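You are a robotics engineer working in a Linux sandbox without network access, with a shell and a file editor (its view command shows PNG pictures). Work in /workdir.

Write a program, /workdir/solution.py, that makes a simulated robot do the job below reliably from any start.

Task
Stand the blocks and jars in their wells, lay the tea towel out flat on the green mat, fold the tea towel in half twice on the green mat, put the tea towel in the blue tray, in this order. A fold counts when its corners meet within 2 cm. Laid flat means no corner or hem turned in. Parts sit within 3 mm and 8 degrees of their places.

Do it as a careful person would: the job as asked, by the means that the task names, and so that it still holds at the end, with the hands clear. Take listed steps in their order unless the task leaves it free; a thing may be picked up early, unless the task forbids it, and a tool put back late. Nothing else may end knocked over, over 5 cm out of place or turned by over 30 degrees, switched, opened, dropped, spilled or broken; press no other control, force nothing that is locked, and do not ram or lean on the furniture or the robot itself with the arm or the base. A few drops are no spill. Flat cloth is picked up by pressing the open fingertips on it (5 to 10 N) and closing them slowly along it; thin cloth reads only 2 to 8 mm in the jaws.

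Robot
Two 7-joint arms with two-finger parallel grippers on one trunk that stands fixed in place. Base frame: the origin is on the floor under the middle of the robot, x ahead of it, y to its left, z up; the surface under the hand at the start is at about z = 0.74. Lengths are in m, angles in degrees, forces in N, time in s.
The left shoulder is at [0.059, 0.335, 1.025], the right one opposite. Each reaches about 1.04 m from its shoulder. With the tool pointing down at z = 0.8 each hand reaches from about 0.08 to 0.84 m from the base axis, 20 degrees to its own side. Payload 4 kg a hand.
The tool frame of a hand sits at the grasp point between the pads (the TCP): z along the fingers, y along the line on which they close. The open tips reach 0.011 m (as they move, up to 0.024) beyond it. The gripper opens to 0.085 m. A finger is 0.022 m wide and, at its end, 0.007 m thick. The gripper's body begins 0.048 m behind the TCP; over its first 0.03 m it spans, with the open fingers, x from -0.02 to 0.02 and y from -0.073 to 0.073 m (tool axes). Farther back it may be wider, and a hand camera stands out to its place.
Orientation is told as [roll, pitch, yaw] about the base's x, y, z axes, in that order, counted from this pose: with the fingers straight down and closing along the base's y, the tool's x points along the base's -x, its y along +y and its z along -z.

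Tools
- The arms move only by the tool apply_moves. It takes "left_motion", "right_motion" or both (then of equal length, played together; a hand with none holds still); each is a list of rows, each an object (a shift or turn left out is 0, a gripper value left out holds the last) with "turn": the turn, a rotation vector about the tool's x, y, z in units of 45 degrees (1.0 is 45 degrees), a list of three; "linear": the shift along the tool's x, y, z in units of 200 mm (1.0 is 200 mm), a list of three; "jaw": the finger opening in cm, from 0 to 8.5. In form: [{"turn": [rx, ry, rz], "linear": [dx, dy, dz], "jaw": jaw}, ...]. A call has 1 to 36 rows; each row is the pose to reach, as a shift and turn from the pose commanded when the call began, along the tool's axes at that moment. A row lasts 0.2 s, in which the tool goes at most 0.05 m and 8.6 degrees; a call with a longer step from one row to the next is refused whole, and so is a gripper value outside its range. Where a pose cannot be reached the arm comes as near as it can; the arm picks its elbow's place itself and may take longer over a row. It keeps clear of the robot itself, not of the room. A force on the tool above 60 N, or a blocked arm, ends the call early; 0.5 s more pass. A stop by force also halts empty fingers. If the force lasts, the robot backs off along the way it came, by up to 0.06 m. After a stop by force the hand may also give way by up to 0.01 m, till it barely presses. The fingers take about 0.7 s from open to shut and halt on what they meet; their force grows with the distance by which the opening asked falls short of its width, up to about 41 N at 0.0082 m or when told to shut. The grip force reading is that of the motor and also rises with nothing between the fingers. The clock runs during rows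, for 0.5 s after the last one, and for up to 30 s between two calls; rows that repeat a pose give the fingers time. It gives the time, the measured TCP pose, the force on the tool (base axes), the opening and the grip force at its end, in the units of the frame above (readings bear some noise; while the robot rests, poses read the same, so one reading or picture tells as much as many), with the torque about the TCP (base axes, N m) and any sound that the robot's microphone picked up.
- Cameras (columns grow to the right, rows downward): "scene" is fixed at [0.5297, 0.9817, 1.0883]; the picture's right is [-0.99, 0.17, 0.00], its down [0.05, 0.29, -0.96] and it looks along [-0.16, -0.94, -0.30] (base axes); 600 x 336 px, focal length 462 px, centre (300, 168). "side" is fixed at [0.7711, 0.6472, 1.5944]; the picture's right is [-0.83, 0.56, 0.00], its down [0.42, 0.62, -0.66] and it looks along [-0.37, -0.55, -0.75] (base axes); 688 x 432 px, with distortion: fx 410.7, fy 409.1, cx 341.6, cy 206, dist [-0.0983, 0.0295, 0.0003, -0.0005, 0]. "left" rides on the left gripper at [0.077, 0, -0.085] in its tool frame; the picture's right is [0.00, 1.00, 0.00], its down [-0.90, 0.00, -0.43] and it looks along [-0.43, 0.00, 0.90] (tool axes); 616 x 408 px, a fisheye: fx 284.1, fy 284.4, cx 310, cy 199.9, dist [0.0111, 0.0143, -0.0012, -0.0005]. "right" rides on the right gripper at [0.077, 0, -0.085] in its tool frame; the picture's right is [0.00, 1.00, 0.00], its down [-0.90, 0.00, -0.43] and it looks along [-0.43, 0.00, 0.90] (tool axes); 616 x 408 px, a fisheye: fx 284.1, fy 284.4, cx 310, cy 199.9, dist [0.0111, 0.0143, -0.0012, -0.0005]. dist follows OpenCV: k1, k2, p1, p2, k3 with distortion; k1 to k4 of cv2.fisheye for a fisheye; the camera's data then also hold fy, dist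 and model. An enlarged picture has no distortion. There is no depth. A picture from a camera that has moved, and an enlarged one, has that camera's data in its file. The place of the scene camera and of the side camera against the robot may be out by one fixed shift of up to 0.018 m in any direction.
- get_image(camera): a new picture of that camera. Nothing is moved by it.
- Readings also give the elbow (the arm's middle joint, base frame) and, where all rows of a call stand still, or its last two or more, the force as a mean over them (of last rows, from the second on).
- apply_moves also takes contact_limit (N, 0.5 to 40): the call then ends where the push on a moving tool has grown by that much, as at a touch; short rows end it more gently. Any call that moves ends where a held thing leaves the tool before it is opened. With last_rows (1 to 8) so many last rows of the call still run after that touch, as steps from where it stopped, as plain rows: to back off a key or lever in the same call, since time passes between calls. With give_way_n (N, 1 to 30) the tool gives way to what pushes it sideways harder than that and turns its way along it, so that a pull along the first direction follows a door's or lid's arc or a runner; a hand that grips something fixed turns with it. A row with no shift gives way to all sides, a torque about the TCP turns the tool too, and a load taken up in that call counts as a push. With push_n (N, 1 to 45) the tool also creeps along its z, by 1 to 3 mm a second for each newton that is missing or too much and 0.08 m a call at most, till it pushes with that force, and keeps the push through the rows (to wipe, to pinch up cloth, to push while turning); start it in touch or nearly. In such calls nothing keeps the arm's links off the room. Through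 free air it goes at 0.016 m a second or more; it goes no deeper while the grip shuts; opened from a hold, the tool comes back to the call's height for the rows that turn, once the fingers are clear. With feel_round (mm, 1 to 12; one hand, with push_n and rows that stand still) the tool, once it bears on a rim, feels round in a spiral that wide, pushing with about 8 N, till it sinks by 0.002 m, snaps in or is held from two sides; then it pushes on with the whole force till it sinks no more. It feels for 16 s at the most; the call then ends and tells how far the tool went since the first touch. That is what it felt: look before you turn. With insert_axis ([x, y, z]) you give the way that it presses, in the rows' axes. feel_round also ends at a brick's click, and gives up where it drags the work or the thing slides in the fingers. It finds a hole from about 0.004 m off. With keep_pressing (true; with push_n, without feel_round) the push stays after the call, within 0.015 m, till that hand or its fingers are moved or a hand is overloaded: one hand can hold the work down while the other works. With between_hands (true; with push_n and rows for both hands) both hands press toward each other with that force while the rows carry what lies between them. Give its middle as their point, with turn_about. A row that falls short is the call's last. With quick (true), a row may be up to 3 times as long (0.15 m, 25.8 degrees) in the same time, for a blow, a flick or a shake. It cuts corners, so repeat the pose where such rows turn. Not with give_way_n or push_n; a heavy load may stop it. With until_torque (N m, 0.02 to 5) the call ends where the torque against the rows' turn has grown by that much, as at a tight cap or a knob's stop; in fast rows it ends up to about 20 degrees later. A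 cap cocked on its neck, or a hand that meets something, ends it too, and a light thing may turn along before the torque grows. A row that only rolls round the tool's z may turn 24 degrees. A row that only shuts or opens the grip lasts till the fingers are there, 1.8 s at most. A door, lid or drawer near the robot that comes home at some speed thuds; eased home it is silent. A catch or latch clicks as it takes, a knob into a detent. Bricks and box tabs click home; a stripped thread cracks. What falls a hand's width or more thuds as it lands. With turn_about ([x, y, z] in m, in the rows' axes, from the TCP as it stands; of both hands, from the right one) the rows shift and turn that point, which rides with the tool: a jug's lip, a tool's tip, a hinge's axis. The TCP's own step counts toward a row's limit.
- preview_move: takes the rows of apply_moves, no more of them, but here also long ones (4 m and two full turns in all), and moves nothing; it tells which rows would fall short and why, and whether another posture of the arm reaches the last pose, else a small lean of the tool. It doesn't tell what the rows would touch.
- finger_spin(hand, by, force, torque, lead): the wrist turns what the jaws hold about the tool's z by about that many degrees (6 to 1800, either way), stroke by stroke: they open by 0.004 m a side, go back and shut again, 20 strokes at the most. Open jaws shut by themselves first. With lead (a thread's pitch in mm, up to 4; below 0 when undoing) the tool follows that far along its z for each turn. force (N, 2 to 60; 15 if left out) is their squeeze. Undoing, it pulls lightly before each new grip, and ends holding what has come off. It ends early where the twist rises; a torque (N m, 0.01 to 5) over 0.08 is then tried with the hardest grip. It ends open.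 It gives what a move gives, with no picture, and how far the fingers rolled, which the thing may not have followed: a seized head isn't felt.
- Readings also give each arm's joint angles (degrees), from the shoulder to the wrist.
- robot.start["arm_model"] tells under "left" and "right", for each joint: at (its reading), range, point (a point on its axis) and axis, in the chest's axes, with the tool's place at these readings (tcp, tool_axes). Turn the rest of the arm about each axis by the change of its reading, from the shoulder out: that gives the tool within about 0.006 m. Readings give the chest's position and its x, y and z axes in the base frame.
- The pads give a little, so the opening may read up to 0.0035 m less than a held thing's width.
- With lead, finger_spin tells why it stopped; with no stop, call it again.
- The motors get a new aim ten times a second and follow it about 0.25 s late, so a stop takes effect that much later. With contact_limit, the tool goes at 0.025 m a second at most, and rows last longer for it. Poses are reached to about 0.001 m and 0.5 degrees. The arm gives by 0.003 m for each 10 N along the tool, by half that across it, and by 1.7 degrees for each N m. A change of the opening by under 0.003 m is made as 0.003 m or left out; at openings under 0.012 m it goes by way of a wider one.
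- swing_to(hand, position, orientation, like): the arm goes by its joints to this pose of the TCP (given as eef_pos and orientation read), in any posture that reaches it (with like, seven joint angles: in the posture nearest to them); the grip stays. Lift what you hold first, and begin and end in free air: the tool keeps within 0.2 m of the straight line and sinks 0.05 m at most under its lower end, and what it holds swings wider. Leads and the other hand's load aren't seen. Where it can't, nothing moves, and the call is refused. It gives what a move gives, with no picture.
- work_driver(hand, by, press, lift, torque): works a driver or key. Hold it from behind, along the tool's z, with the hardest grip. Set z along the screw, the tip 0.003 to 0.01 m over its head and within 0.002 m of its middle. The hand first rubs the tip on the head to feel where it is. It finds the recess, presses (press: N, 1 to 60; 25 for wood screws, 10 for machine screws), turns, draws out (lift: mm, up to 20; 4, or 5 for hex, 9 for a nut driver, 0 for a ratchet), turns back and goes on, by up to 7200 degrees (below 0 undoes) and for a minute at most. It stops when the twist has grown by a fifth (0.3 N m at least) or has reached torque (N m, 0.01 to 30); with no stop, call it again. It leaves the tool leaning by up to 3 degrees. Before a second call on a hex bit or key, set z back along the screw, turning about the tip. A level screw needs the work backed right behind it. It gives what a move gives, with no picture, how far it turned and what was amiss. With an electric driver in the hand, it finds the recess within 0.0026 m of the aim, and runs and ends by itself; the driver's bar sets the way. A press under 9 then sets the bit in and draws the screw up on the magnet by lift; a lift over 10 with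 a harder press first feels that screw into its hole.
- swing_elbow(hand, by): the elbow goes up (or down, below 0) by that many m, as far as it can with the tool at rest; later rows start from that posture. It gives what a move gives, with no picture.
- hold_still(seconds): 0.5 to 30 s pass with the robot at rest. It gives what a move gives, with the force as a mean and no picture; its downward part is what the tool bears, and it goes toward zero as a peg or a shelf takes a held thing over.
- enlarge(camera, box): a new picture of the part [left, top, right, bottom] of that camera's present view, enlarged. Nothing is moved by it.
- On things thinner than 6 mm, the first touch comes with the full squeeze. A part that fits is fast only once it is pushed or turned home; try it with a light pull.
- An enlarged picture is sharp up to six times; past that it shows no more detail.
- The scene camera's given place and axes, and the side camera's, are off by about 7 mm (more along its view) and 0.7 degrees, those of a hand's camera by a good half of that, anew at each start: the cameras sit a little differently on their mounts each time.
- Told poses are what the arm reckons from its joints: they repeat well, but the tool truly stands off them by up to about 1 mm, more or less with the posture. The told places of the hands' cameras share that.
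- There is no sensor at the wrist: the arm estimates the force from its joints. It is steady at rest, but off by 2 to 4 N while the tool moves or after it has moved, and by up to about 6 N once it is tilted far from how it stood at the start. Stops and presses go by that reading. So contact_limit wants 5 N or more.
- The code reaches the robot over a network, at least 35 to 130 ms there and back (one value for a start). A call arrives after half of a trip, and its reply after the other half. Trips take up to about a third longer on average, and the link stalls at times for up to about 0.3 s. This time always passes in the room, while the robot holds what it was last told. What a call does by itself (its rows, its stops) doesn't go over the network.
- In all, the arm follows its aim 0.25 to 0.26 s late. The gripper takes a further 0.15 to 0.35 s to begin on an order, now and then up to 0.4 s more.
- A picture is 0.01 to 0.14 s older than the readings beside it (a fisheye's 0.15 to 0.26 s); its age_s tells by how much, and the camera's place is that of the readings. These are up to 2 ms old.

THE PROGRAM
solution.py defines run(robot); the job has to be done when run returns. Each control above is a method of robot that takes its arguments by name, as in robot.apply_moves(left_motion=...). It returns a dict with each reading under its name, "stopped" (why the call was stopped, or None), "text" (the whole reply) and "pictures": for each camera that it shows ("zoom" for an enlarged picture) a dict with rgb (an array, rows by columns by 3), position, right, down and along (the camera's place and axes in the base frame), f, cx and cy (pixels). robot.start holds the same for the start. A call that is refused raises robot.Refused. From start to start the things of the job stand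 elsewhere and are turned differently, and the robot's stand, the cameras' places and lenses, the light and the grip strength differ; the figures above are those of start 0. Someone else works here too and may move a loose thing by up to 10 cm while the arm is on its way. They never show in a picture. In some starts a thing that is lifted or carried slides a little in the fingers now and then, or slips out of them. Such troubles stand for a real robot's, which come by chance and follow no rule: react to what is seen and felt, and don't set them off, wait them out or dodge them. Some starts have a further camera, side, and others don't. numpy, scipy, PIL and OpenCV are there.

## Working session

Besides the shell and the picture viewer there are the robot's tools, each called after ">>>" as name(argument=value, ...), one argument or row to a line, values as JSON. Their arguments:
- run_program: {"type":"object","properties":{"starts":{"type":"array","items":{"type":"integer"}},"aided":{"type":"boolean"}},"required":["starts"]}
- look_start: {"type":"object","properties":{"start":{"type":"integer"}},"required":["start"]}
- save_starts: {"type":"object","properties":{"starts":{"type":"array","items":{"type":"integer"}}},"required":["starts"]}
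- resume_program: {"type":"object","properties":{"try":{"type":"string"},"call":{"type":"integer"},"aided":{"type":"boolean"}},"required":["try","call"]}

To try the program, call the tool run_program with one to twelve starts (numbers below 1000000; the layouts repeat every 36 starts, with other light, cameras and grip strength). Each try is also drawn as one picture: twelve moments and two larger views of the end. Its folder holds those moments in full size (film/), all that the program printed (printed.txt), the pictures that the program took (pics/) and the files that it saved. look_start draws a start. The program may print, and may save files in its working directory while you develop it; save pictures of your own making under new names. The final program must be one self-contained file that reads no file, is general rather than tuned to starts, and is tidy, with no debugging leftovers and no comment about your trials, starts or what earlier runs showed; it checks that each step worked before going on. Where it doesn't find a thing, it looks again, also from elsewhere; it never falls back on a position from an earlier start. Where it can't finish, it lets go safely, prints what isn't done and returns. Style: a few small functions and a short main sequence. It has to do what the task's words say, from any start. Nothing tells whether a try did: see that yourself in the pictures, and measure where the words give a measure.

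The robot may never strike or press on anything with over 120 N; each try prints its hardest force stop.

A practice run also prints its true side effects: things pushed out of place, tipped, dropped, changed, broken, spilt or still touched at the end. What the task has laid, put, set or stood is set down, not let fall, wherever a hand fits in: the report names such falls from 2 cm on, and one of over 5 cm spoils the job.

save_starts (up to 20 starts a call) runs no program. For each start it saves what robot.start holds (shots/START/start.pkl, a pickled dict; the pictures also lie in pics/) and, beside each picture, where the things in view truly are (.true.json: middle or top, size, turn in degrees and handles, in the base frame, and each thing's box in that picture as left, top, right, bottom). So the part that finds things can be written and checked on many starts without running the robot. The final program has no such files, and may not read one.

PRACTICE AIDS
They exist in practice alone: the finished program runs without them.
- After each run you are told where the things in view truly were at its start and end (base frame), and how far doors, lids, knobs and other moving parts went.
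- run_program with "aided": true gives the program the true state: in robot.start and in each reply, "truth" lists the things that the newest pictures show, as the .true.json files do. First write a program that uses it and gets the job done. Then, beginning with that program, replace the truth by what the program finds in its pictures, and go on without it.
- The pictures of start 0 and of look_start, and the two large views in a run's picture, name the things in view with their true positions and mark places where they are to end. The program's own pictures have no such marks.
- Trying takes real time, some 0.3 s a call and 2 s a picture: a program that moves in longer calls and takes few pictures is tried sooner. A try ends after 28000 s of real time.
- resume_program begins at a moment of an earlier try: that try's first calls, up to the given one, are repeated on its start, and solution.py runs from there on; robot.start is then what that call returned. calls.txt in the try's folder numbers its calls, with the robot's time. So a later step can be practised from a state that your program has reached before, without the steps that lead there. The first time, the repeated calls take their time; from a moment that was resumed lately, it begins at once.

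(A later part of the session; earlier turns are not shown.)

```bash
cd /workdir && cat src/core.py && cat src/dev.py && cat src/e9.py src/e11.py src/e14.py
```

```text
"""Seat the printing blocks and ink jars, then flatten the tea towel, fold it twice and put it in the tray."""
from dataclasses import dataclass, field, replace
from itertools import product, takewhile

import cv2
import numpy as np
from scipy import ndimage
from scipy.optimize import least_squares
from scipy.spatial.transform import Rotation

HANDS = ("left", "right")
SIDE = {"left": 1, "right": -1}
OTHER = {"left": "right", "right": "left"}
SHOULDER = {"left": np.array([0.06, 0.33, 1.025]), "right": np.array([0.06, -0.33, 1.025])}
UPPER_ARM, FOREARM, HAND_LENGTH = 0.4208, 0.3143, 0.3095
FINGERS_DOWN = np.diag([-1.0, 1.0, -1.0])
UP = np.array([0.0, 0.0, 1.0])
TABLE_Z = 0.74
FREE_Z = 0.90
WIDE = 0.085


class Trouble(Exception):
    """A step did not work out."""


# ---------------------------------------------------------------- geometry

def unit(v):
    return np.asarray(v, float) / max(np.linalg.norm(v), 1e-12)


def heading(v):
    return float(np.degrees(np.arctan2(v[1], v[0])))


def direction(degrees):
    return np.array([np.cos(np.radians(degrees)), np.sin(np.radians(degrees))])


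def left_of(v):
    return np.array([-v[1], v[0]])


def at(xy, z):
    return np.array([xy[0], xy[1], z])


def wrap(angle, period=360.0):
    return (angle + period / 2) % period - period / 2


def turn(rotation_vector):
    return Rotation.from_rotvec(rotation_vector).as_matrix()


def about_z(degrees):
    return turn(UP * np.radians(degrees))


def leaning(lean):
    """The turn that swings the downward direction toward `lean` (x, y), by its length in degrees."""
    return turn(np.radians([lean[1], -lean[0], 0.0]))


def lean_of(downward):
    return unit(downward[:2]) * np.degrees(np.arccos(np.clip(-unit(downward)[2], -1, 1)))


# ---------------------------------------------------------------- the arms

@dataclass
class Pose:
    """A tool pose. The yaw is not wrapped, so a move between two poses winds the wrist the intended way."""
    pos: np.ndarray
    yaw: float
    lean: np.ndarray = field(default_factory=lambda: np.zeros(2))
    jaw: float = None

    @property
    def axes(self):
        return leaning(self.lean) @ about_z(self.yaw) @ FINGERS_DOWN

    def moved(self, shift, **changes):
        return replace(self, pos=self.pos + shift, **changes)

    def toward(self, other, share):
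        return Pose(self.pos + (other.pos - self.pos) * share, self.yaw + (other.yaw - self.yaw) * share,
                    self.lean + (other.lean - self.lean) * share, other.jaw)


def pose_from(pos, axes, near_yaw):
    lean = lean_of(axes[:, 2])
    yaw = heading((leaning(lean).T @ axes @ FINGERS_DOWN)[:, 0])
    return Pose(np.array(pos, float), near_yaw + wrap(yaw - near_yaw), lean)


def easy_yaw(hand, pos, yaw, period=180.0, near=None):
    """Of the yaws equal to `yaw` modulo `period`, one well inside the wrist's range (the nearest to `near`)."""
    middle = heading(np.asarray(pos)[:2] - SHOULDER[hand][:2]) - 180
    options = middle + wrap(yaw - middle, period) + period * np.arange(-6, 7)
    options = options[np.abs(options - middle) <= max(150, period / 2)]
    return float(options[np.argmin(np.abs(options - (middle if near is None else near)))])


def posture(hand, pose):
    """The wrist's distance from the shoulder and rough joint angles for a pose, with the elbow up."""
    to_wrist = pose.pos - HAND_LENGTH * pose.axes[:, 2] - SHOULDER[hand]
    span, azimuth = np.linalg.norm(to_wrist), heading(to_wrist)
    shoulder_angle, wrist_angle = (np.degrees(np.arccos(np.clip((a * a + span * span - b * b) / (2 * a * span), -1, 1)))
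                                   for a, b in ((UPPER_ARM, FOREARM), (FOREARM, UPPER_ARM)))
    upper_arm = np.degrees(np.arccos(to_wrist[2] / span)) - shoulder_angle
    elbow = shoulder_angle + wrist_angle
    forearm = at(direction(azimuth) * np.sin(np.radians(upper_arm + elbow)), np.cos(np.radians(upper_arm + elbow)))
    wrist = np.degrees(np.arccos(np.clip(forearm @ pose.axes[:, 2], -1, 1)))
    return span, [-SIDE[hand] * azimuth, upper_arm, 0.0, elbow, 0.0, wrist, SIDE[hand] * (azimuth - 180 - pose.yaw)]


def arm_margin(hand, pose):
    """How far, roughly in degrees, the joints stay from their awkward ends; below 0 the pose is out of easy reach."""
    span, joints = posture(hand, pose)
    return min((0.712 - span) * 400, (span - 0.262) * 400, joints[1] - 6, 112 - joints[5])


def reachable(hand, pose, way=None):
    """The pose, with the fingers leaning as far as its reach needs: along `way`, or else in line with the shoulder."""
    way = unit((pose.pos - SHOULDER[hand])[:2] if way is None else way)
    options = (replace(pose, lean=pose.lean + way * extra) for extra in sorted(range(-50, 62), key=abs))
    return max(options, key=lambda option: min(arm_margin(hand, option), 0))


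def tip_reach(opening):
    """How far the fingertips reach beyond the tool's point."""
    return 0.025 - 0.014 * (opening / WIDE) ** 2.6


def hand_boxes(pose, opening):
    """The corners of boxes round the two pads, the two fingers, the gripper's body and its camera."""
    tip, half = tip_reach(opening), opening / 2
    spans = [((-0.0115, 0.0115), (side * half, side * (half + 0.008)), (tip - 0.04, tip)) for side in (1, -1)]
    spans += [((-0.013, 0.013), (side * half, side * (half + 0.022)), (tip - 0.07, tip - 0.022)) for side in (1, -1)]
    spans += [((-0.035, 0.035), (-0.06, 0.06), (-0.16, -0.05)), ((0.05, 0.105), (-0.03, 0.03), (-0.13, -0.07))]
    return np.array([list(product(*span)) for span in spans]) @ pose.axes.T + pose.pos


class Arms:
    """The robot with its latest readings, driven by poses in the base frame."""

    def __init__(self, robot):
        self.robot = robot
        self.reading = robot.start
        self.yaw = {hand: 0.0 for hand in HANDS}

    def pose(self, hand):
        axes = Rotation.from_euler("xyz", self.reading[hand + "_orientation"], degrees=True).as_matrix()
        return pose_from(self.reading[hand + "_eef_pos"], axes @ FINGERS_DOWN, self.yaw[hand])

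    def width(self, hand):
        return self.reading[hand + "_width"]

    def force(self, hand):
        return np.array(self.reading[hand + "_ft_force"])

    def rest(self, seconds=0.5):
        self.reading = self.robot.hold_still(seconds=seconds)

    def play(self, paths, **options):
        """Runs one call of rows through the given poses; tells why it was stopped, if it was."""
        motions = {}
        for hand, path in paths.items():
            start = self.pose(hand)
            motions[hand + "_motion"] = [self.row(start, pose) for pose in path]
        self.reading = self.robot.apply_moves(**motions, **options)
        for hand, path in paths.items():
            self.yaw[hand] = min(path, key=lambda pose: np.linalg.norm(pose.axes - self.pose(hand).axes)).yaw
        return self.reading["stopped"]

    @staticmethod
    def row(start, pose):
        row = {"linear": (start.axes.T @ (pose.pos - start.pos) / 0.2).tolist(),
               "turn": (Rotation.from_matrix(start.axes.T @ pose.axes).as_rotvec() / (np.pi / 4)).tolist()}
        if pose.jaw is not None:
            row["jaw"] = float(np.clip(pose.jaw, 0, WIDE) * 100)
        return row

    def move(self, goals, step=0.045, **options):
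        """Takes each hand through its poses in step with the other; tells why it was stopped, if it was."""
        legs = {hand: [self.pose(hand)] + (goal if isinstance(goal, list) else [goal]) for hand, goal in goals.items()}
        paths = {hand: [] for hand in legs}
        for i in range(1, max(map(len, legs.values()))):
            ends = {hand: (leg[min(i, len(leg)) - 1], leg[min(i, len(leg) - 1)]) for hand, leg in legs.items()}
            count = max(self.rows_between(a, b, step) for a, b in ends.values())
            for hand, (a, b) in ends.items():
                paths[hand] += [a.toward(b, (k + 1) / count) for k in range(count)]
        total = len(next(iter(paths.values())))
        size = int(np.ceil(total / np.ceil(total / 36)))
        for first in range(0, total, size):
            part = {hand: path[first:first + size] for hand, path in paths.items()}
            stopped = self.play(part, **options)
            if stopped:
                return stopped
            if any(self.rows_between(self.pose(hand), path[-1], 0.012, 4.0) > 1 for hand, path in part.items()):
                return "fell short"
        return None

    @staticmethod
    def rows_between(a, b, step, degrees=8.2):
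        angle = np.hypot(b.yaw - a.yaw, np.linalg.norm(b.lean - a.lean))
        stretch = 1 + 0.3 * np.sin(np.radians(max(np.linalg.norm(a.lean), np.linalg.norm(b.lean)) / 2))
        return max(1, int(np.ceil(np.linalg.norm(b.pos - a.pos) / step)), int(np.ceil(angle * stretch / degrees)))

    def go(self, goals, **options):
        """A move that has to arrive."""
        stopped = self.move(goals, **options)
        if stopped == "fell short" or (stopped and "left the tool" in stopped and all(self.width(hand) > 0.03 for hand in goals)):
            last = {hand: goal[-1] if isinstance(goal, list) else goal for hand, goal in goals.items()}
            stopped = self.move(last, **options)
        if stopped:
            raise Trouble(f"the arm did not arrive ({stopped})")

    def swing(self, hand, pose):
        """Takes a hand through free air to a pose, joint by joint, and leaves its elbow up."""
        angles = Rotation.from_matrix(pose.axes @ FINGERS_DOWN).as_euler("xyz", degrees=True)
        try:
            self.reading = self.robot.swing_to(hand=hand, position=pose.pos.tolist(), orientation=angles.tolist(),
                                               like=[float(angle) for angle in posture(hand, pose)[1]])
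        except self.robot.Refused:
            return self.go({hand: pose})
        self.yaw[hand] = pose.yaw
        if self.reading["stopped"]:
            raise Trouble(f"the arm did not arrive ({self.reading['stopped']})")

    def travel(self, hand, pose):
        """Takes a hand up, across in free air and down to a pose."""
        here = self.pose(hand)
        if here.pos[2] < FREE_Z - 0.01:
            self.go({hand: reachable(hand, replace(here, pos=at(here.pos, FREE_Z)))})
        self.swing(hand, reachable(hand, replace(pose, pos=at(pose.pos, max(pose.pos[2], FREE_Z)))))
        if pose.pos[2] < FREE_Z or (pose.jaw is not None and abs(pose.jaw - self.width(hand)) > 0.003):
            self.go({hand: pose})

    def set_jaws(self, widths):
        self.play({hand: [replace(self.pose(hand), jaw=width)] * 2 for hand, width in widths.items()})

# ======== dev only
import time, pickle, os, sys
def log(*a):
    with open('log.txt','a') as f: print(*[np.round(x,4).tolist() if isinstance(x,np.ndarray) else (round(x,4) if isinstance(x,float) else x) for x in a], file=f)
class Spy:
    def __init__(s, robot): s._r=robot; s.start=robot.start; s.Refused=robot.Refused; s.n=0
    def __getattr__(s, name):
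        def f(**kw):
            t=time.time(); s.n+=1
            try: out=getattr(s._r,name)(**kw)
            except s.Refused as e:
                log('#',s.n,name,'REFUSED',e); raise
            extra=[l[:150] for l in out['text'].split('\n') if 'short' in l or 'sound' in l or 'felt' in l]
            hs=[h for h in HANDS if h+'_motion' in kw or kw.get('hand')==h]
            st=' | '.join('%s %s %s F%s w%.4f g%.0f e%s'%(h[0],out[h+'_eef_pos'],out[h+'_orientation'],out[h+'_ft_force'],out[h+'_width'],out[h+'_grip_force'],np.round(out[h+'_elbow'],2).tolist()) for h in hs).replace(', ',' ')
            log('#',s.n,name if name!='apply_moves' else 'mv','%.0fs'%(time.time()-t),out.get('time_s') or '',st,(out.get('stopped') or '')[:70],extra or '')
            s.last=out
            return out
        return f
def start_arms(robot):
    a=Arms(Spy(robot))
    if 'left_eef_pos' not in robot.start or robot.start['time_s']>0:
        a.rest()
        for h,s in (('left',-1),('right',1)):
            az=heading(a.pose(h).pos[:2]-SHOULDER[h][:2]); a.yaw[h]=az-180+s*(-1)*0+ (a.reading[h+'_joint angles'][6]*s)
    return a
def truth_towel(a, cam='side'):
    o=a.robot.get_image(camera=cam)
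    t=[t for t in o['truth'] if t['name']=='tea towel'][0]
    log('TOWEL',t['own_corners'],t['lies_open'],t['top_z']); return np.array(t['own_corners'])
def dbg_truth(w, tag=''):
    if 'truth' not in w.arms.robot.start: return
    o=w.arms.robot.get_image(camera='side' if 'side' in w.arms.robot.start['pictures'] else 'scene')
    for t in o.get('truth',[]):
        if t['name']=='tea towel': log('TOWEL',tag,str((np.array(t['own_corners'])*1000).round().astype(int).tolist()).replace(', ',' '),t['lies_open'],t['top_z'])
def draw_towel(t):
    im=np.clip(t.top.rgb,0,255).astype(np.uint8)[...,::-1].copy(); px=lambda p: tuple(((p-t.top.corner)*1000).round().astype(int).tolist())
    cv2.polylines(im,[((t.rim-t.top.corner)*1000).round().astype(np.int32)],True,(255,0,255),1)
    for k in t.tips:
        cv2.circle(im,px(k.place),6,(0,0,255) if k.is_corner else (255,0,0),2); cv2.line(im,px(k.place),px(k.place+0.03*k.hem),(0,255,255),1)
    for a,b in filter(None,[t.long_hem(t.tips)]): cv2.line(im,px(a.place),px(b.place),(255,255,0),1)
    return im.transpose(1,0,2)[::-1,::-1][20:-10,50:-80].copy()
def dbg_towel(w,t):
    n=w.arms.robot.n; cv2.imwrite('t%03d.jpg'%n,draw_towel(t))
    log('SEE',n,'area %.2f'%(t.area/TOWEL_LONG/TOWEL_SHORT),'tips',[round(float(k.likeness),2) for k in t.tips],'motifs',len(t.motifs),'hems',[(round(h.fault*1000),round(h.length*1000)) for h in t.spread_hems()],'cut' if t.is_cut_off else '')
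    for x in w.arms.robot.last.get('truth',[]):
        if x['name']=='tea towel':
            c=np.array(x['own_corners'])*1000; d=lambda i,j:int(np.linalg.norm(c[i]-c[j]))
            log('TOWEL',str(c.round().astype(int).tolist()).replace(', ',' '),x['lies_open'],x['top_z'],'| 01',d(0,1),'23',d(2,3),'12',d(1,2),'30',d(3,0))
def draw_things(view,things):
    im=np.clip(view.rgb,0,255).astype(np.uint8)[...,::-1].copy(); im[view.clear<0.5]//=2
    for t in things:
        _,_,px,n=t.model.sighted(view,t.axes[None],t.place[None])
        for p,q in zip(px,n):
            d=left_of(q)*2; cv2.line(im,tuple(np.int32((p-d)*16).tolist()),tuple(np.int32((p+d)*16).tolist()),(255,0,0),1,cv2.LINE_AA,4)
    return im
def dbg_parts(w,tag,parts,views,prior=None):
    n=w.arms.robot.n; cv2.imwrite('p%03d_%s.jpg'%(n,tag),np.hstack([cv2.resize(draw_things(v,parts),(616,616)) for v in views]))
    T=[t for t in w.arms.robot.last.get('truth',[]) if 'ink' in t['name'] or t['name'].endswith('block')]
    pickle.dump(dict(views=[({k:v for k,v in x.picture.items() if k!='rgb'},) for x in views],mount=w.eye.mount,gain=w.eye.gain,tool=w.arms.pose(HAND).__dict__,width=w.arms.width(HAND),parts=[(p.kind.name,p.axes,p.place) for p in parts],holder=(w.holder.axes,w.holder.place),truth=T),open('p%03d_%s.pkl'%(n,tag),'wb'))
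    if tag=='wells': return
    if not parts: log(tag,n,'nothing')
    for p in parts:
        c=p.point([-0.0057*(p.kind.period==120)*-1,0,0.021 if p.kind.is_jar else 0.02]); s='%s %d %s tilt %.0f sc %.2f'%(tag,n,p.kind.name[:5],p.tilt,p.score(views))
        if T:
            q=min(T,key=lambda t:np.linalg.norm(t['centre']-c))
            s+=' | %s tilt %d d %s yaw %.1f'%(q['name'][:5],q['tilt'],((c-q['centre'])*1000).round(1).tolist(),wrap(heading(p.axes[:,0])-q['yaw'],30))
        if prior: A=w.arms.pose(HAND).axes; s+=' | slid %s %s'%((A.T@(p.point(UP*HEAD_HEIGHT)-prior.point(UP*HEAD_HEIGHT))*1000).round(1).tolist(),np.degrees(A.T@Rotation.from_matrix(p.axes@prior.axes.T).as_rotvec()).round(1).tolist())
        log(s)
def resumed(robot, r):
    import re, glob, json
    r='/workdir/runs/'+r; L=open(r+'/log.txt').read(); cals=re.findall(r'CAL (\[.*?\]) (\[.*?\])',L); b=eval(cals[0][1]); mat=Frame(np.array(b[3:5]),b[5])
    arms=start_arms(robot); robot.start['pictures']=dict(robot.start.get('pictures') or {})
    eyes={}; Z=sorted(glob.glob(r+'/pics/*zoom.png'))
    for h,(a,b),z in zip(HANDS,cals,(Z[0],Z[8])):
        o=arms.robot.get_image(camera=h); robot.start['pictures'][h]=o['pictures'][h]
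        e=eyes[h]=Eye(arms,h); e.mount=np.r_[np.radians(eval(a)),eval(b)[:3]]
        d={k:np.array(v) if isinstance(v,list) else v for k,v in json.load(open(z[:-4]+'.json')).items()}; d['rgb']=cv2.imread(z)[...,::-1].copy(); v=View(d); e.gain=MAT_COLOUR/np.median(v.rgb[green_patch(v)],0)
    if 'truth' in o: robot.start['truth']=o['truth']
    return arms,eyes,mat
RUN=int(os.path.basename(os.getcwd())[:3])
def dbg_now(self,tag):
    if 'truth' not in self.arms.robot.start: return
    for _ in range(2):
        for t in self.arms.robot.last.get('truth',[]):
            if t['name']=='tea towel': return log('NOW',tag,str((np.array(t['own_corners'])*1000).round().astype(int).tolist()).replace(', ',' '),t['top_z'],'hands',*[(self.arms.pose(h).pos*1000).round().astype(int).tolist() for h in HANDS])
        self.arms.robot.get_image(camera='scene')
def dbg_spots(w,view,px):
    im=np.clip(view.rgb,0,255).astype(np.uint8)[...,::-1].copy(); im[view.clear<0.5]//=2
    for p in px: cv2.circle(im,tuple(np.int32(p).tolist()),1,(255,0,255),-1)
    cv2.imwrite('b%03d.jpg'%w.arms.robot.n,im)
START=int(os.getcwd().split('start')[-1])
ORDER=[278,281,274,253,261,284,287,292,283,285,262,273]; I=ORDER.index(START) if START in ORDER else START
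VAR=dict(steps=10,tries=1,ex=0.03,bias=(0.005,0.007)[I%2],tilt=(3,0)[I//2%2])
def run(robot):
    arms=start_arms(robot); log(VAR)
    try:
        eyes,mat=set_up_eyes(arms)
        global SEARCH_SPOTS; SEARCH_SPOTS=SEARCH_SPOTS[:2]
        try: PartsWork(arms,eyes['left'],mat).fill_wells()
        except Trouble as e: log('PARTS FAILED',e)
        except Exception as e:
            import traceback; log(traceback.format_exc()[-700:]); arms.set_jaws({'left':0.05})
        log('== PARTS'); TowelWork(arms,eyes,mat).finish(); log('== DONE')
    except Exception as e:
        import traceback; log(traceback.format_exc()[-500:])
START=int(os.getcwd().split('start')[-1])
ORDER=[148,151,134,137,176,141,143,130,129,117,139,160]; I=ORDER.index(START) if START in ORDER else START
VAR=dict(steps=12,tries=1,ex=0.03,bias=(0.005,0.007)[I%2],tilt=(3,0)[I//2%2])
def run(robot):
    arms=start_arms(robot); log(VAR)
    try:
        eyes,mat=set_up_eyes(arms)
        log('== PARTS'); TowelWork(arms,eyes,mat).finish(); log('== DONE')
    except Exception as e:
        import traceback; log(traceback.format_exc()[-500:])
import re
START=int(os.getcwd().split('start')[-1])
VAR=dict(steps=12,tries=1,ex=0.03,bias=0.005,tilt=3)
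def run(robot):
    log(VAR)
    try:
        arms,eyes,mat=resumed(robot,'028_start%d'%START)
        w=TowelWork.__new__(TowelWork); w.arms,w.eyes,w.mat,w.bed,w.square=arms,eyes,mat,mat,{}
        t=eval(re.search(r'TRAY (\[.*?\]) (\S+)',open('/workdir/runs/028_start%d/log.txt'%START).read()).expand(r'(\1,\2)')); w.tray=Frame(np.array(t[0]),t[1])
        towel=w.survey(); towel=w.fold_again(towel); w.into_tray(towel)
    except Exception as e:
        import traceback; log(traceback.format_exc()[-700:])
```

```bash
cd /workdir && sed -n 235,345p src/towel.py
```

```text
class TowelWork:
    def __init__(self, arms, eyes, mat):
        self.arms, self.eyes, self.mat = arms, eyes, mat
        self.tray = self.find_tray()
        self.bed = Frame(mat.place(0, np.clip(self.tray_edge + 0.015 + TOWEL_LONG / 2, 0, 0.036)), mat.turn)
        self.square = {}

    @property
    def tray_edge(self):
        """How far to the left of the mat's middle the tray reaches."""
        return max(self.mat.local(self.tray.place(end * TRAY_SIZE[0] / 2, TRAY_SIZE[1] / 2))[1] for end in (1, -1))

    def find_tray(self):
        park(self.arms, "left")
        for ahead, left in ((-0.06, -0.40), (-0.06, -0.52), (-0.06, -0.28), (0.08, -0.40), (-0.18, -0.40)):
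            spot = self.mat.place(ahead, left)
            tray = tray_in([self.eyes["right"].look(at(spot, TRAY_TOP), -180, 0.38, 40)], spot)
            if tray:
                return tray
        raise Trouble("the blue tray was not found")

    def gap_to_tray(self, place):
        return (np.abs(self.tray.local(place)) - TRAY_SIZE / 2).max()

    def look(self, hand, spot, z=TABLE_Z + 0.002):
        towel = Towel(self.eyes[hand].look(at(spot, TABLE_Z), self.mat.turn - 180, 0.40, 38, 11), self.mat, spot, z)
        dbg_towel(self, towel)
        return towel

    def survey(self):
        """Sees the whole towel, wherever on the table it lies."""
        for spot in (self.mat.middle, self.tray.middle, self.mat.place(0.25), self.mat.place(0, 0.15)):
            hand = "right" if spot is self.tray.middle else "left"
            park(self.arms, OTHER[hand])
            try:
                towel = self.look(hand, spot)
                return self.look(hand, towel.middle) if towel.is_cut_off else towel
            except Trouble:
                continue
        raise Trouble("the towel was not found")

    def touch_down(self, pinches):
        """Sets the fingertips on the cloth, clear of the tray's rim."""
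        poses = {}
        for hand, pinch in pinches.items():
            yaw = easy_yaw(hand, pinch.middle, heading(pinch.way) + 90, near=pinch.yaw)
            if pinch.hem is not None:
                self.square[hand] = yaw - wrap(heading(pinch.hem) - heading(-SIDE[hand] * self.mat.left))
            gap = min(self.gap_to_tray(pinch.middle + end * (pinch.width / 2 + 0.008) * pinch.way) for end in (1, -1))
            middle = pinch.middle + self.tray.left * max(0.012 - gap, 0) * (self.gap_to_tray(pinch.middle) > 0)
            pose = Pose(at(middle, TABLE_Z + tip_reach(pinch.width) + 0.0005), yaw, pinch.lean, pinch.width)
            pose = reachable(hand, pose, left_of(pinch.way))
            rise = 0.0001 * np.linalg.norm(pose.lean) + 0.0005 * abs(pose.lean @ pinch.way)
            poses[hand] = pose.moved(at(-0.02 * pose.axes[:2, 2], rise))
        for hand in sorted(poses, key=lambda hand: hand != "left"):
            self.arms.travel(hand, reachable(hand, poses[hand].moved(0.06 * UP)))
        self.arms.go({hand: pose.moved(0.01 * UP) for hand, pose in poses.items()})
        self.arms.move(poses, step=0.005)

    def work_fingers(self, pinches, shares, push):
        """Closes or spreads the fingertips along the cloth; a share is the opening as a part of the pinch's width."""
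        def row(pose, pinch, share):
            done = shares[0] - share
            return pose.moved(at(pinch.shift * done, 0), jaw=pinch.width * share, lean=pose.lean + pinch.way * pinch.tilt * done)

        return self.arms.play({hand: [row(self.arms.pose(hand), pinch, share) for share in shares]
                               for hand, pinch in pinches.items()}, push_n=push)

    def pinch(self, pinches, steps=3):
        self.touch_down(pinches)
        share = 1.0
        for _ in range(3):
            if not self.work_fingers(pinches, (share, *np.linspace(share, 0, steps + 1), 0), 7):
                break
            share = min(max(self.arms.width(hand) / pinch.width for hand, pinch in pinches.items()), 1.0)
        if max(self.arms.width(hand) for hand in pinches) > 0.01:
            self.arms.rest()
        self.check_hold(pinches)

    def check_hold(self, hands):
        for hand in hands:
            if self.arms.width(hand) < 0.0009:
                raise Trouble(f"the {hand} hand has no cloth")

    def rise(self, height, hands=HANDS):
        self.arms.go({hand: reachable(hand, self.arms.pose(hand).moved(height * UP)) for hand in hands}, step=0.03)

    def release(self, hands=HANDS):
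        self.arms.set_jaws({hand: 0.035 for hand in hands})
        self.rise(0.06, hands)

    def carry(self, middles, line, span=None, step=0.03, lean=np.zeros(2)):
        """Takes both hands through the middle points, on `line` (from right to left); `span` also squares them up."""
        poses = {hand: self.arms.pose(hand) for hand in HANDS}
        between = poses["left"].pos - poses["right"].pos
        half = at(line, 0) * (span or min(np.linalg.norm(between), 0.42)) / 2
        yaws = self.square if span else {hand: pose.yaw + wrap(heading(line) - heading(between))
                                         for hand, pose in poses.items()}
        self.arms.go({hand: [reachable(hand, Pose(middle + SIDE[hand] * half, yaws[hand], lean)) for middle in middles]
                      for hand in HANDS}, step=step)
        self.check_hold(HANDS)

    def stretch(self, line, most):
        """Moves the hands apart till the cloth between them is just taut."""
        def apart(by):
            return {hand: self.arms.pose(hand).moved(at(line, 0) * SIDE[hand] * by / 2) for hand in HANDS}

        self.arms.move(apart(most), step=0.004, contact_limit=5)
        log('taut', float(np.linalg.norm(self.arms.pose('left').pos-self.arms.pose('right').pos)))
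        self.arms.move(apart(-0.01))
```

```bash
cd /workdir && cat src/parts.py
```

```text
# ---------------------------------------------------------------- handling the parts

HAND = "left"
CARRY_Z = 0.865
PITCHES = [0] + [way * pitch for pitch in (10, 20, 30, 45, 55, 65, 90, 110) for way in (1, -1)]
PAD_SPOTS = ((0, 0.012), (0, 0.008), (0.004, 0.007), (-0.004, 0.007), (0.0055, 0.0055), (-0.0055, 0.0055))
BOX_BLEND = np.array([np.kron(np.kron([1 - a, a], [1 - b, b]), [1 - c, c]) for a, b, c in product(np.linspace(0, 1, 6), repeat=3)])
PROBES = [radius * direction(way) for radius, ways in ((0.001, (0, 180, 90, 270, 45, 225, 135, 315)), (0.0023, range(0, 360, 40)))
          for way in ways]
SEARCH_SPOTS = ((-0.16, 0), (-0.16, 0), (-0.17, -0.13), (-0.17, 0.13), (0, 0), (-0.02, -0.17), (-0.02, 0.17), (0.15, 0))


@dataclass
class Grip:
    """The tool's axes and point in the frame of the part that it holds."""
    kind: Kind
    axes: np.ndarray
    point: np.ndarray

    @staticmethod
    def between(pose, part):
        return Grip(part.kind, part.axes.T @ pose.axes, part.local(pose.pos))

    @property
    def opening(self):
        return self.kind.handle_width + 0.016

    def pose_on(self, part):
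        pose = pose_from(part.point(self.point), part.axes @ self.axes, 0.0)
        return replace(pose, yaw=easy_yaw(HAND, pose.pos, pose.yaw, 360))

    def part_in(self, pose):
        axes = pose.axes @ self.axes.T
        return Thing(self.kind.model, axes, pose.pos - axes @ self.point, self.kind)

    def strain(self, part, obstacles):
        """How awkward this grip on the part is for the arm and how tight for the hand; infinite if it is no good."""
        pose = self.pose_on(part)
        margin = min(arm_margin(HAND, pose), arm_margin(HAND, replace(pose, pos=at(pose.pos, CARRY_Z))))
        wrist = abs(posture(HAND, pose)[1][6]) + np.linalg.norm(pose.lean)
        if margin < 0 or wrist > 150:
            return np.inf
        hand = (BOX_BLEND @ hand_boxes(pose, self.opening)).reshape(-1, 3)
        room = min(thing.gap_to(hand).min() for thing in [part, *obstacles])
        return np.inf if room < 0.0025 else 3000 * max(0.006 - room, 0) + max(10 - margin, 0) + 0.05 * wrist


def grips_on(part, pitches):
    """Ways to hold a part by its head or its lid, each with how far it is from the best hold."""
    kind = part.kind
    for spin, pitch, (aside, depth) in product(heading(part.axes[2]) + np.arange(0, 360, 15), pitches, PAD_SPOTS):
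        axes = about_z(spin) @ FINGERS_DOWN @ turn(np.radians([0, pitch, 0]))
        point = kind.handle_height * UP - axes @ [aside, 0, tip_reach(kind.handle_width) - depth]
        yield abs(pitch) + 3000 * (abs(aside) + 0.012 - depth), Grip(kind, axes, point)


def best_move(part, goals, most_pitch, obstacles):
    """The easiest grip that takes the part to one of the goals, and that goal; None if there is none."""
    best, least = None, np.inf
    for cost, grip in sorted(grips_on(part, [pitch for pitch in PITCHES if abs(pitch) <= most_pitch]), key=lambda pair: pair[0]):
        if cost < least:
            cost += grip.strain(part, obstacles)
        for goal in goals:
            if cost < least and cost + grip.strain(goal, obstacles) < least:
                best, least = (grip, goal), cost + grip.strain(goal, obstacles)
    return best


def raised(thing, height):
    return replace(thing, place=thing.place + height * UP)


class PartsWork:
    def __init__(self, arms, eye, mat):
        self.arms, self.eye, self.mat = arms, eye, mat
        self.holder = self.find_holder()
        self.filled, self.loose, self.grip = [], [], None

    @property
    def empty(self):
        return [(kind, well) for kind, well in WELLS if well not in [well for _, well in self.filled]]

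    @property
    def seated(self):
        return [self.seat(kind, well) for kind, well in self.filled]

    def seat(self, kind, well, spin=0.0):
        return Thing(kind.model, self.holder.axes @ about_z(spin), self.holder.point(at(well, -WELL_DEPTH)), kind)

    def views(self, target, distance, half_angle, yaws=(-90, -180, -270)):
        """Views of a point from several sides, beginning with the side that the hand is nearest to."""
        yaws = yaws[::-1] if self.arms.yaw[HAND] < np.mean(yaws) else yaws
        return [self.eye.look(target, yaw, distance, half_angle, 21) for yaw in yaws]

    def find_holder(self):
        for ahead, left in ((0.05, 0.38), (-0.1, 0.38), (0.15, 0.45)):
            spot = at(self.mat.place(ahead, left), HOLDER_TOP)
            holder = holder_in(self.eye.look(spot, -180, 0.3, 32, 18), spot)
            if holder:
                return holder.fitted(self.views(holder.place, 0.24, 27), SLIDING)
        raise Trouble("the holder was not found")

    def survey(self, spot):
        target = self.holder.point(at(spot, 0))
        views = self.views(target, 0.29, 33, (0, -90, -180, -270))
        self.loose = parts_in(views, self.holder, target, (0.28, 0.34), [kind for kind, _ in self.empty], self.seated)
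        dbg_parts(self, 'survey', self.loose, views)

    def inspect(self, expected):
        """The part at about the place of the expected one, from close by."""
        place = expected.middle
        for _ in range(2):
            views = self.views(place, 0.245, 16)
            parts = parts_in(views, self.holder, place, (0.09, 0.09), [kind for kind, _ in self.empty], self.seated, [expected])
            part = min(parts, key=lambda part: np.linalg.norm(part.middle - place), default=None)
            if part is None or np.linalg.norm(part.middle - place) < 0.02:
                break
            place = part.middle
        if part is None or part.score(views) < 0.28:
            dbg_parts(self, 'none', parts, views)
            raise Trouble("a part is not where it was seen")
        part = part.fitted(views, LOOSE, reaches=(0.001, 0.001))
        dbg_parts(self, 'loose', [part], views)
        if part.tilt < 4:
            part = replace(part, axes=about_z(heading(part.axes[:, 0])))
        gap = gaps_below(part.point(part.model.points), self.holder)
        return raised(part, -np.clip(gap, -0.003, 0.003)).fitted(views, SLIDING, reaches=(0.002, 0.001))

    def spare_spot(self):
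        """A free place on the board or the mat, at a distance at which the hand can lean well."""
        spots = [self.holder.point([x, y, BOARD_TOP - HOLDER_TOP]) for x in (-0.15, -0.2) for y in (0, 0.04, -0.04)]
        spots = [spot for spot in spots if all(np.linalg.norm(part.middle - spot) > 0.065 for part in self.loose)]
        return min([*spots, at(self.mat.place(0.15, 0.225), TABLE_Z)],
                   key=lambda spot: abs(np.linalg.norm((spot - SHOULDER[HAND])[:2]) - 0.55))

    def plan(self, part, is_on_its_lid):
        """A grip and a goal: the well if that can be done in one go, or else a handier pose on a spare spot."""
        def laid(axes):
            goal = Thing(kind.model, axes, spot, kind)
            return raised(goal, spot[2] - goal.point(kind.model.points)[:, 2].min())

        def options():
            if is_on_its_lid:
                yield [laid(leaning(90 * direction(way)) @ about_z(spin)) for way, spin in product(range(0, 360, 45), repeat=2)], 65
            else:
                yield from ((seats, 30), (standing, 65))
                turned = (laid(about_z(way - heading(part.axes[:, 2])) @ part.axes) for way in (90, -90, 135, -135, 45, -45, 180))
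                yield from (([goal], 110) for goal in turned if best_move(goal, standing, 65, obstacles))

        kind, spot, obstacles = part.kind, self.spare_spot(), [self.holder, *self.loose, *self.seated]
        well = next(well for other, well in self.empty if other is kind)
        seats = [self.seat(kind, well, spin) for spin in np.arange(0, 360, kind.period)]
        standing = [laid(about_z(spin)) for spin in range(0, 360, 30)]
        for goals, most_pitch in options():
            move = best_move(part, goals, most_pitch, obstacles)
            if move:
                log('PLAN', kind.name, most_pitch, *[(round(p.yaw), p.lean.round().tolist()) for p in (move[0].pose_on(part), move[0].pose_on(move[1]))])
                return *move, well if goals is seats else None
        raise Trouble(f"no way was found to move the {kind.name}")

    @property
    def held(self):
        return self.grip.part_in(self.arms.pose(HAND))

    def pick(self, part):
        pose = replace(self.grip.pose_on(part), jaw=self.grip.opening)
        self.arms.travel(HAND, pose.moved(-0.035 * pose.axes[:, 2]))
        view = self.eye.picture(part.middle, 18)
        part = part.fitted([view], (0.001, 0.001, 0.0002, 0.002, 0.002, 0.03), reaches=(0.002, 0.001))
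        dbg_parts(self, 'hover', [part], [view])
        if part.score([view]) < 0.25:
            raise Trouble(f"the {part.kind.name} has moved")
        pose = self.grip.pose_on(part)
        self.arms.go({HAND: pose.moved(-0.025 * pose.axes[:, 2])})
        self.arms.go({HAND: pose}, step=0.005, contact_limit=8)
        self.arms.set_jaws({HAND: 0.0})
        if abs(self.arms.width(HAND) - part.kind.handle_width) > 0.003:
            raise Trouble(f"the {part.kind.name} is not in the fingers")
        self.grip = Grip.between(self.arms.pose(HAND), part)

    def carry(self, goal):
        """Takes the held part up, across and down to a pose."""
        here, there = self.arms.pose(HAND), self.grip.pose_on(goal)
        across = [here.toward(there, share) for share in np.linspace(0, 1, 5)]
        self.arms.go({HAND: [reachable(HAND, replace(pose, pos=at(pose.pos, CARRY_Z))) for pose in across] + [there]}, step=0.025)

    def refit_holder(self):
        """Finds the empty wells anew from where the hand is, right over them."""
        view = self.eye.picture(self.held.place, 24)
        for part in [self.held, *self.seated]:
            view.hide(part.point(part.model.points * 1.1))
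        was = self.holder
        self.holder = replace(self.holder, model=holder_model(self.empty)).fitted([view], SLIDING, reaches=(0.003, 0.002, 0.001, 0.0006))
        log('holder', (self.holder.place - was.place) * 1000, heading(self.holder.axes[:, 0]), self.holder.score([view]))
        dbg_parts(self, 'held', [self.held], [view])

    def lower(self, goal, height):
        """Lowers the held part toward a pose from that height till it bears on something; gives the height left."""
        self.arms.go({HAND: [self.grip.pose_on(raised(self.held, max(goal.place[2] + height - self.held.place[2], 0))),
                             self.grip.pose_on(raised(goal, height))]}, step=0.004)
        self.arms.move({HAND: self.grip.pose_on(raised(goal, -0.005))}, step=0.0013, contact_limit=6)
        log('lowered', (self.held.place - goal.place) * 1000, self.arms.force(HAND))
        return self.held.place[2] - goal.place[2]

    def insert(self, goal, well):
        """Lowers the held part into its well; if it lands on the rim, tries a little to one side after another."""
        spin = heading((self.holder.axes.T @ goal.axes)[:, 0])
        self.carry(raised(goal, WELL_DEPTH + 0.018))
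        self.refit_holder()
        seat, height = self.seat(goal.kind, well, spin), WELL_DEPTH + 0.005
        for aside in [np.zeros(2), *PROBES]:
            height = self.lower(replace(seat, place=seat.place + at(aside, 0)), height + 0.004)
            if height < WELL_DEPTH - 0.003:
                return self.filled.append((goal.kind, well))
        raise Trouble(f"the {goal.kind.name} does not go into its well")

    def set_down(self, goal):
        self.carry(raised(goal, 0.02))
        self.lower(goal, 0.014)

    def let_go(self):
        self.arms.move({HAND: self.arms.pose(HAND).moved(0.001 * UP)})
        self.arms.set_jaws({HAND: self.grip.opening})
        here = self.arms.pose(HAND)
        self.arms.go({HAND: here.moved(-0.03 * here.axes[:, 2])}, step=0.015)

    def put_back(self, part):
        """After a mishap, sets what is still in the fingers down where it came from."""
        if self.arms.width(HAND) > 0.005 and self.arms.reading[HAND + "_grip_force"] > 10:
            self.set_down(part)
        self.let_go()

    def put_away(self, part):
        """Takes a part to its well, by way of a spare spot if it has to be turned first."""
        for _ in range(4):
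            part = self.inspect(part)
            is_on_its_lid = part.kind.is_jar and part.tilt > 150
            part = end_for_end(part) if is_on_its_lid else part
            self.grip, goal, well = self.plan(part, is_on_its_lid)
            try:
                self.pick(part)
                self.insert(goal, well) if well else self.set_down(goal)
            except Trouble:
                self.put_back(part)
                raise
            self.let_go()
            if well:
                return
            part = end_for_end(goal) if is_on_its_lid else goal

    def check_wells(self):
        """Counts as filled the wells in which their parts are seen to sit, right way up and all the way down."""
        views = self.views(self.holder.place, 0.25, 24)
        self.holder = replace(self.holder, model=holder_model([])).fitted(views, SLIDING)
        log('outline', self.holder.score(views))
        if self.holder.score(views) < 0.2:
            self.holder = self.find_holder()
            views = self.views(self.holder.place, 0.25, 24)
        self.filled = []
        for kind, well in WELLS:
            seat = replace(self.seat(kind, well), model=kind.model.above(WELL_DEPTH + 0.002))
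            down, *up = (raised(seat, height).fitted(views, SNUG, reaches=(0.002, 0.001)).score(views) for height in (0, 0.006, WELL_DEPTH))
            log('WELL', kind.name, down, *up)
            if down > max(0.28, max(up) - 0.02) and not (kind.is_jar and lid_end_up(seat, views).tilt > 90):
                self.filled.append((kind, well))
        dbg_parts(self, 'wells', self.seated, views)

    def place_in_line(self, part):
        """Parts that stand on the very edge of the board go first and lying ones last; otherwise far before near."""
        overhang = (np.abs(self.holder.local(part.middle)[:2] - BOARD_OFFSET) - BOARD_SIZE / 2).max()
        return part.tilt > 10 or abs(overhang) > 0.009, part.tilt > 45, -part.place[0]

    def fill_wells(self):
        for spot in SEARCH_SPOTS * 2:
            self.survey(spot)
            self.loose.sort(key=self.place_in_line)
            while self.loose:
                try:
                    self.put_away(self.loose.pop(0))
                except Trouble as trouble:
                    print(f"Trying again: {trouble}.")
                    log('TROUBLE', trouble)
            self.check_wells()
            if not self.empty:
                return
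        raise Trouble("not in a well: " + ", ".join(kind.name for kind, _ in self.empty))
```

```bash
cd /workdir && sed -n 345,385p src/towel.py; for r in runs/029_* runs/03[0-9]_* runs/04[0-3]_*; do echo "== $r"; grep -E "^(TOWEL|NOW|\{|== )" $r/log.txt | cut -c1-190 | tail -7; done
```

```text
        self.arms.move(apart(-0.01))

    def drape(self, end, way, line, hang, travel, span=None, lean=np.zeros(2)):
        """Lets what hangs from both hands trail onto the table, the hands going along `way` to `end`."""
        start, top = end - way * travel, TABLE_Z + hang + 0.025
        here = (self.arms.pose("left").pos + self.arms.pose("right").pos) / 2
        self.carry(np.linspace(at((here[:2] + 2 * start) / 3, top + 0.02), at(start, top), 3), line, span, lean=lean)
        if span:
            self.stretch(line, 0.48 - span)
        else:
            self.arms.rest()
        slope = np.linspace(at(start + way * 0.03, top - 0.03), at(end - way * 0.03, TOUCH_Z + 0.028), 6)
        self.carry([*slope, at(end, TOUCH_Z + 0.009)], line, step=0.02, lean=lean)

    def hand_for(self, tip):
        """The hand that can hold a tip with its hem running toward the other hand."""
        return "left" if tip.hem @ self.mat.left < 0 else "right"

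    def trail(self, hand, hang):
        """Hangs the towel from one hand, at most `hang` long, and trails it onto the mat toward that hand's side."""
        ahead = np.clip(0.47 - self.mat.middle[0], -0.07, 0.05)

        def stations(*places):
            return {hand: [reachable(hand, Pose(at(self.bed.place(ahead, SIDE[hand] * left), TABLE_Z + hang + rise), self.square[hand]))
                           for left, rise in places]}

        self.rise(0.1, [hand])
        self.arms.go(stations((-0.12, -0.2), (-0.12, -0.08), (-0.12, 0.04)), step=0.035)
        self.arms.rest(1.0)
        self.arms.go(stations((-0.07, -0.01), (0.06, -0.11), (0.20, -0.21)), step=0.022)
        self.check_hold([hand])

    def take_tail(self, hand):
        """Takes the end of the towel that trails from the other hand."""
        towel = self.look(hand, self.mat.place(self.mat.local(self.arms.pose(OTHER[hand]).pos[:2])[0], SIDE[hand] * 0.08))
        tail = towel.rim[np.argmax(SIDE[hand] * towel.rim @ self.mat.left)]
        if SIDE[hand] * self.bed.local(tail)[1] < -0.08:
            raise Trouble("the towel does not hang out")
        tips = [tip for tip in towel.corners if np.linalg.norm(tip.place - tail) < 0.03]
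        if tips and -SIDE[hand] * tips[0].hem @ self.mat.left > 0.3:
            self.pinch({hand: corner_pinch(tips[0])})
== runs/029_start143
{'m': 'mid', 'push': 7, 'steps': 16, 'w': 0.055}
TOWEL [[561 30 741] [553 31 741] [236 36 741] [244 29 741]] 0.51 0.755 | 01 8 23 10 12 317 30 317
TOWEL [[430 -89 744] [436 -83 742] [434 -94 741] [415 -102 743]] 0.27 0.764 | 01 8 23 20 12 11 30 19
== runs/030_start143
TOWEL [[561 30 741] [553 31 741] [236 36 741] [244 29 741]] 0.51 0.755 | 01 8 23 10 12 317 30 317
TOWEL pinched [[554 39 745] [544 50 741] [238 36 741] [251 28 741]] 0.46 0.768
TOWEL hang [[625 38 1064] [615 50 1060] [603 44 773] [612 35 799]] 0.08 1.083
TOWEL leg1 [[332 37 854] [321 49 850] [529 37 741] [492 19 744]] 0.37 0.874
TOWEL mid [[500 37 842] [490 48 838] [529 37 741] [492 19 744]] 0.23 0.862
TOWEL down [[544 36 747] [533 48 743] [530 38 741] [492 18 744]] 0.25 0.773
TOWEL [[545 27 748] [535 43 745] [527 35 741] [492 18 744]] 0.27 0.771 | 01 19 23 39 12 12 30 53
== runs/031_start143
TOWEL [[561 30 741] [553 31 741] [236 36 741] [244 29 741]] 0.51 0.755 | 01 8 23 10 12 317 30 317
== runs/032_start143
TOWEL [[561 30 741] [553 31 741] [236 36 741] [244 29 741]] 0.51 0.755 | 01 8 23 10 12 317 30 317
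TOWEL [[554 31 743] [555 31 741] [245 32 741] [254 28 741]] 0.49 0.755 | 01 2 23 9 12 310 30 300
== runs/033_start143
{'push': 4, 'steps': 16, 'w': 0.055, 'i': 0.016, 'ic': 0.016, 'b': 0.003}
TOWEL [[561 30 741] [553 31 741] [236 36 741] [244 29 741]] 0.51 0.755 | 01 8 23 10 12 317 30 317
TOWEL pinched [[541 34 742] [534 34 741] [258 33 741] [270 27 741]] 0.44 0.764
TOWEL hang [[399 44 771] [396 46 764] [375 35 766] [382 27 784]] 0.07 0.929
TOWEL down [[432 -85 743] [436 -80 742] [434 -91 741] [407 -101 743]] 0.25 0.768
TOWEL [[432 -84 743] [436 -79 742] [434 -90 741] [407 -101 744]] 0.26 0.763 | 01 6 23 29 12 11 30 30
== runs/034_start143
{'push': 5, 'steps': 20, 'w': 0.07, 'i': 0.013, 'ic': 0.008, 'b': 0.003}
TOWEL [[561 30 741] [553 31 741] [236 36 741] [244 29 741]] 0.51 0.755 | 01 8 23 10 12 317 30 317
TOWEL pinched [[530 28 742] [528 30 741] [259 37 741] [277 28 741]] 0.43 0.772
TOWEL hang [[400 29 785] [398 32 784] [391 41 750] [403 22 791]] 0.07 0.94
TOWEL down [[421 -99 743] [419 -98 742] [446 -86 741] [402 -108 745]] 0.26 0.779
TOWEL [[421 -99 744] [418 -98 743] [446 -86 741] [402 -108 745]] 0.28 0.768 | 01 3 23 49 12 30 30 21
== runs/035_start143
{'push': 5, 'steps': 13, 'w': 0.042, 'i': 0.011, 'ic': 0.006, 'b': 0.003}
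TOWEL [[561 30 741] [553 31 741] [236 36 741] [244 29 741]] 0.51 0.755 | 01 8 23 10 12 317 30 317
TOWEL pinched [[544 28 741] [547 33 741] [244 40 741] [261 32 741]] 0.47 0.762
TOWEL hang [[390 5 777] [547 33 741] [244 40 741] [417 16 779]] 0.39 0.925
TOWEL down [[418 -149 741] [545 14 741] [237 46 741] [413 -142 743]] 0.43 0.781
TOWEL [[418 -149 741] [545 14 741] [236 48 741] [414 -143 744]] 0.43 0.781 | 01 206 23 261 12 310 30 7
== runs/036_start143
{'push': 5, 'steps': 24, 'w': 0.084, 'i': 0.02, 'ic': 0.012, 'b': 0.003}
TOWEL [[561 30 741] [553 31 741] [236 36 741] [244 29 741]] 0.51 0.755 | 01 8 23 10 12 317 30 317
TOWEL pinched [[530 33 742] [529 35 741] [256 43 741] [277 31 741]] 0.42 0.775
TOWEL hang [[400 33 785] [398 35 783] [380 53 753] [392 33 786]] 0.06 0.942
TOWEL down [[421 -94 742] [420 -93 741] [447 -75 741] [407 -98 743]] 0.24 0.781
TOWEL [[425 -90 743] [422 -90 741] [448 -72 741] [409 -96 744]] 0.27 0.766 | 01 3 23 45 12 31 30 17
== runs/037_start143
TOWEL [[561 30 741] [553 31 741] [236 36 741] [244 29 741]] 0.51 0.755 | 01 8 23 10 12 317 30 317
TOWEL [[564 36 742] [554 29 741] [246 30 741] [258 24 741]] 0.5 0.755 | 01 12 23 13 12 308 30 306
TOWEL [[561 30 742] [560 32 741] [247 0 741] [263 16 743]] 0.5 0.764 | 01 2 23 22 12 314 30 298
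TOWEL [[568 69 742] [559 78 741] [262 -4 741] [276 -3 743]] 0.49 0.76 | 01 12 23 14 12 308 30 300
TOWEL [[570 55 741] [567 70 742] [263 -9 741] [265 40 743]] 0.49 0.773 | 01 15 23 49 12 314 30 305
TOWEL [[575 53 741] [556 73 741] [269 -9 741] [279 39 743]] 0.48 0.77 | 01 27 23 49 12 298 30 296
TOWEL [[567 38 741] [550 70 741] [264 28 741] [303 28 759]] 0.47 0.769 | 01 36 23 42 12 289 30 264
== runs/038_start143
TOWEL [[561 30 741] [553 31 741] [236 36 741] [244 29 741]] 0.51 0.755 | 01 8 23 10 12 317 30 317
TOWEL [[564 53 745] [557 59 741] [252 28 741] [264 21 741]] 0.49 0.765 | 01 10 23 13 12 306 30 301
TOWEL [[550 30 742] [552 45 741] [246 33 741] [259 24 742]] 0.49 0.759 | 01 15 23 15 12 306 30 291
TOWEL [[564 31 741] [558 43 747] [248 30 741] [256 20 741]] 0.49 0.759 | 01 14 23 12 12 310 30 308
TOWEL [[559 21 741] [558 37 743] [249 9 748] [254 38 743]] 0.5 0.759 | 01 16 23 29 12 310 30 305
TOWEL [[561 57 741] [554 55 752] [258 6 747] [266 33 743]] 0.48 0.769 | 01 13 23 28 12 300 30 295
TOWEL [[560 27 741] [555 40 746] [251 14 743] [251 28 744]] 0.48 0.77 | 01 14 23 14 12 305 30 309
== runs/039_start143
TOWEL down [[579 14 763] [586 18 749] [604 28 741] [573 15 744]] 0.24 0.783 hands [573, 230, 787] [578, 29, 786] 0.0044 0.004
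TOWEL off [[609 12 741] [602 12 742] [605 29 741] [573 14 742]] 0.27 0.769 hands [583, 231, 847] [587, 29, 846] 0.0605 0.0596
TOWEL [[609 12 741] [602 12 742] [605 29 741] [573 14 742]] 0.27 0.769 | 01 7 23 35 12 17 30 36
TOWEL tlift [[601 15 741] [594 17 741] [596 34 741] [567 19 741]] 0.21 0.814 hands [489, 229, 814] [486, 33, 814] 0.0053 0.0048
TOWEL thang [[496 21 777] [496 23 780] [495 41 774] [496 27 785]] 0.07 0.934 hands [488, 229, 934] [486, 32, 934] 0.0053 0.0048
TOWEL tdown [[409 -402 745] [404 -395 745] [406 -378 745] [388 -393 746]] 0.24 0.779 hands [284, -187, 777] [277, -381, 776] 0.0053 0.0055
TOWEL [[410 -401 745] [406 -395 746] [407 -377 745] [389 -393 746]] 0.27 0.784 | 01 7 23 24 12 18 30 22
== runs/040_start143
{'m': 'zig', 'way': -1, 'up': 0.003, 'back': 0.04, 'wipe': 0.05}
TOWEL [[561 30 741] [553 31 741] [236 36 741] [244 29 741]] 0.51 0.755 | 01 8 23 10 12 317 30 317
== runs/041_start143
TOWEL hang [[425 45 809] [419 46 802] [405 28 809] [403 30 827]] 0.18 0.932 hands [403, 219, 933] [400, 69, 932] 0.002 0.0033
TOWEL down [[429 -102 742] [427 -100 741] [359 -111 749] [331 -122 747]] 0.29 0.772 hands [292, 95, 772] [293, -54, 770] 0.002 0.0033
TOWEL [[431 -101 742] [433 -99 741] [358 -112 741] [331 -122 744]] 0.3 0.771 | 01 3 23 28 12 76 30 102
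TOWEL tlift [[435 -93 743] [434 -94 741] [335 -115 741] [307 -123 742]] 0.26 0.824 hands [287, 98, 813] [283, -99, 814] 0.0035 0.0029
TOWEL thang [[300 -72 749] [292 -79 745] [295 -112 833] [283 -120 851]] 0.1 0.943 hands [287, 98, 933] [283, -98, 934] 0.0035 0.0029
TOWEL tdown [[454 -365 766] [362 -312 748] [350 -400 746] [328 -408 747]] 0.28 0.786 hands [283, -186, 775] [277, -382, 774] 0.0035 0.0029
TOWEL [[454 -365 765] [362 -312 747] [351 -400 746] [328 -408 748]] 0.3 0.779 | 01 107 23 24 12 88 30 134
== runs/042_start143
NOW hang [[578 29 1028] [600 45 1018] [573 39 741] [584 21 762]] 1.049 hands [578, 244, 1052] [578, 44, 1052]
NOW mid [[454 30 819] [476 45 812] [549 31 741] [457 28 741]] 0.839 hands [453, 246, 842] [454, 44, 842]
TOWEL [[454 30 819] [476 45 812] [549 31 741] [457 28 741]] 0.28 0.839 | 01 27 23 92 12 102 30 78
TOWEL [[561 34 741] [554 37 743] [557 28 741] [458 28 741]] 0.26 0.766 | 01 7 23 99 12 9 30 103
NOW lift [[569 30 741] [559 36 743] [562 28 741] [463 28 741]] 0.813 hands [440, 241, 814] [440, 31, 814]
NOW tdown [[409 -397 745] [407 -387 745] [381 -395 745] [316 -391 745]] 0.773 hands [282, -178, 775] [276, -389, 774]
TOWEL [[410 -397 745] [408 -387 745] [384 -395 745] [319 -390 745]] 0.26 0.769 | 01 10 23 65 12 25 30 91
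== runs/043_start143
{'steps': 12, 'tries': 1, 'ex': 0.03, 'bias': 0.005, 'drag': 0.05}
TOWEL [[561 30 741] [553 31 741] [236 36 741] [244 29 741]] 0.51 0.755 | 01 8 23 10 12 317 30 317
NOW lift [[519 31 787] [554 48 741] [241 34 741] [248 28 741]] 0.813 hands [519, 246, 812] [520, 45, 811]
NOW hang [[700 34 1048] [710 151 880] [642 142 741] [738 47 774]] 1.073 hands [694, 243, 1070] [693, 43, 1072]
NOW mid [[453 31 819] [449 152 744] [633 179 741] [553 28 744]] 0.844 hands [453, 245, 842] [453, 45, 842]
TOWEL [[453 31 819] [449 152 744] [633 179 741] [553 28 744]] 0.38 0.844 | 01 142 23 170 12 185 30 125
TOWEL [[566 35 741] [454 153 744] [633 179 741] [553 28 743]] 0.34 0.779 | 01 162 23 170 12 180 30 14
```

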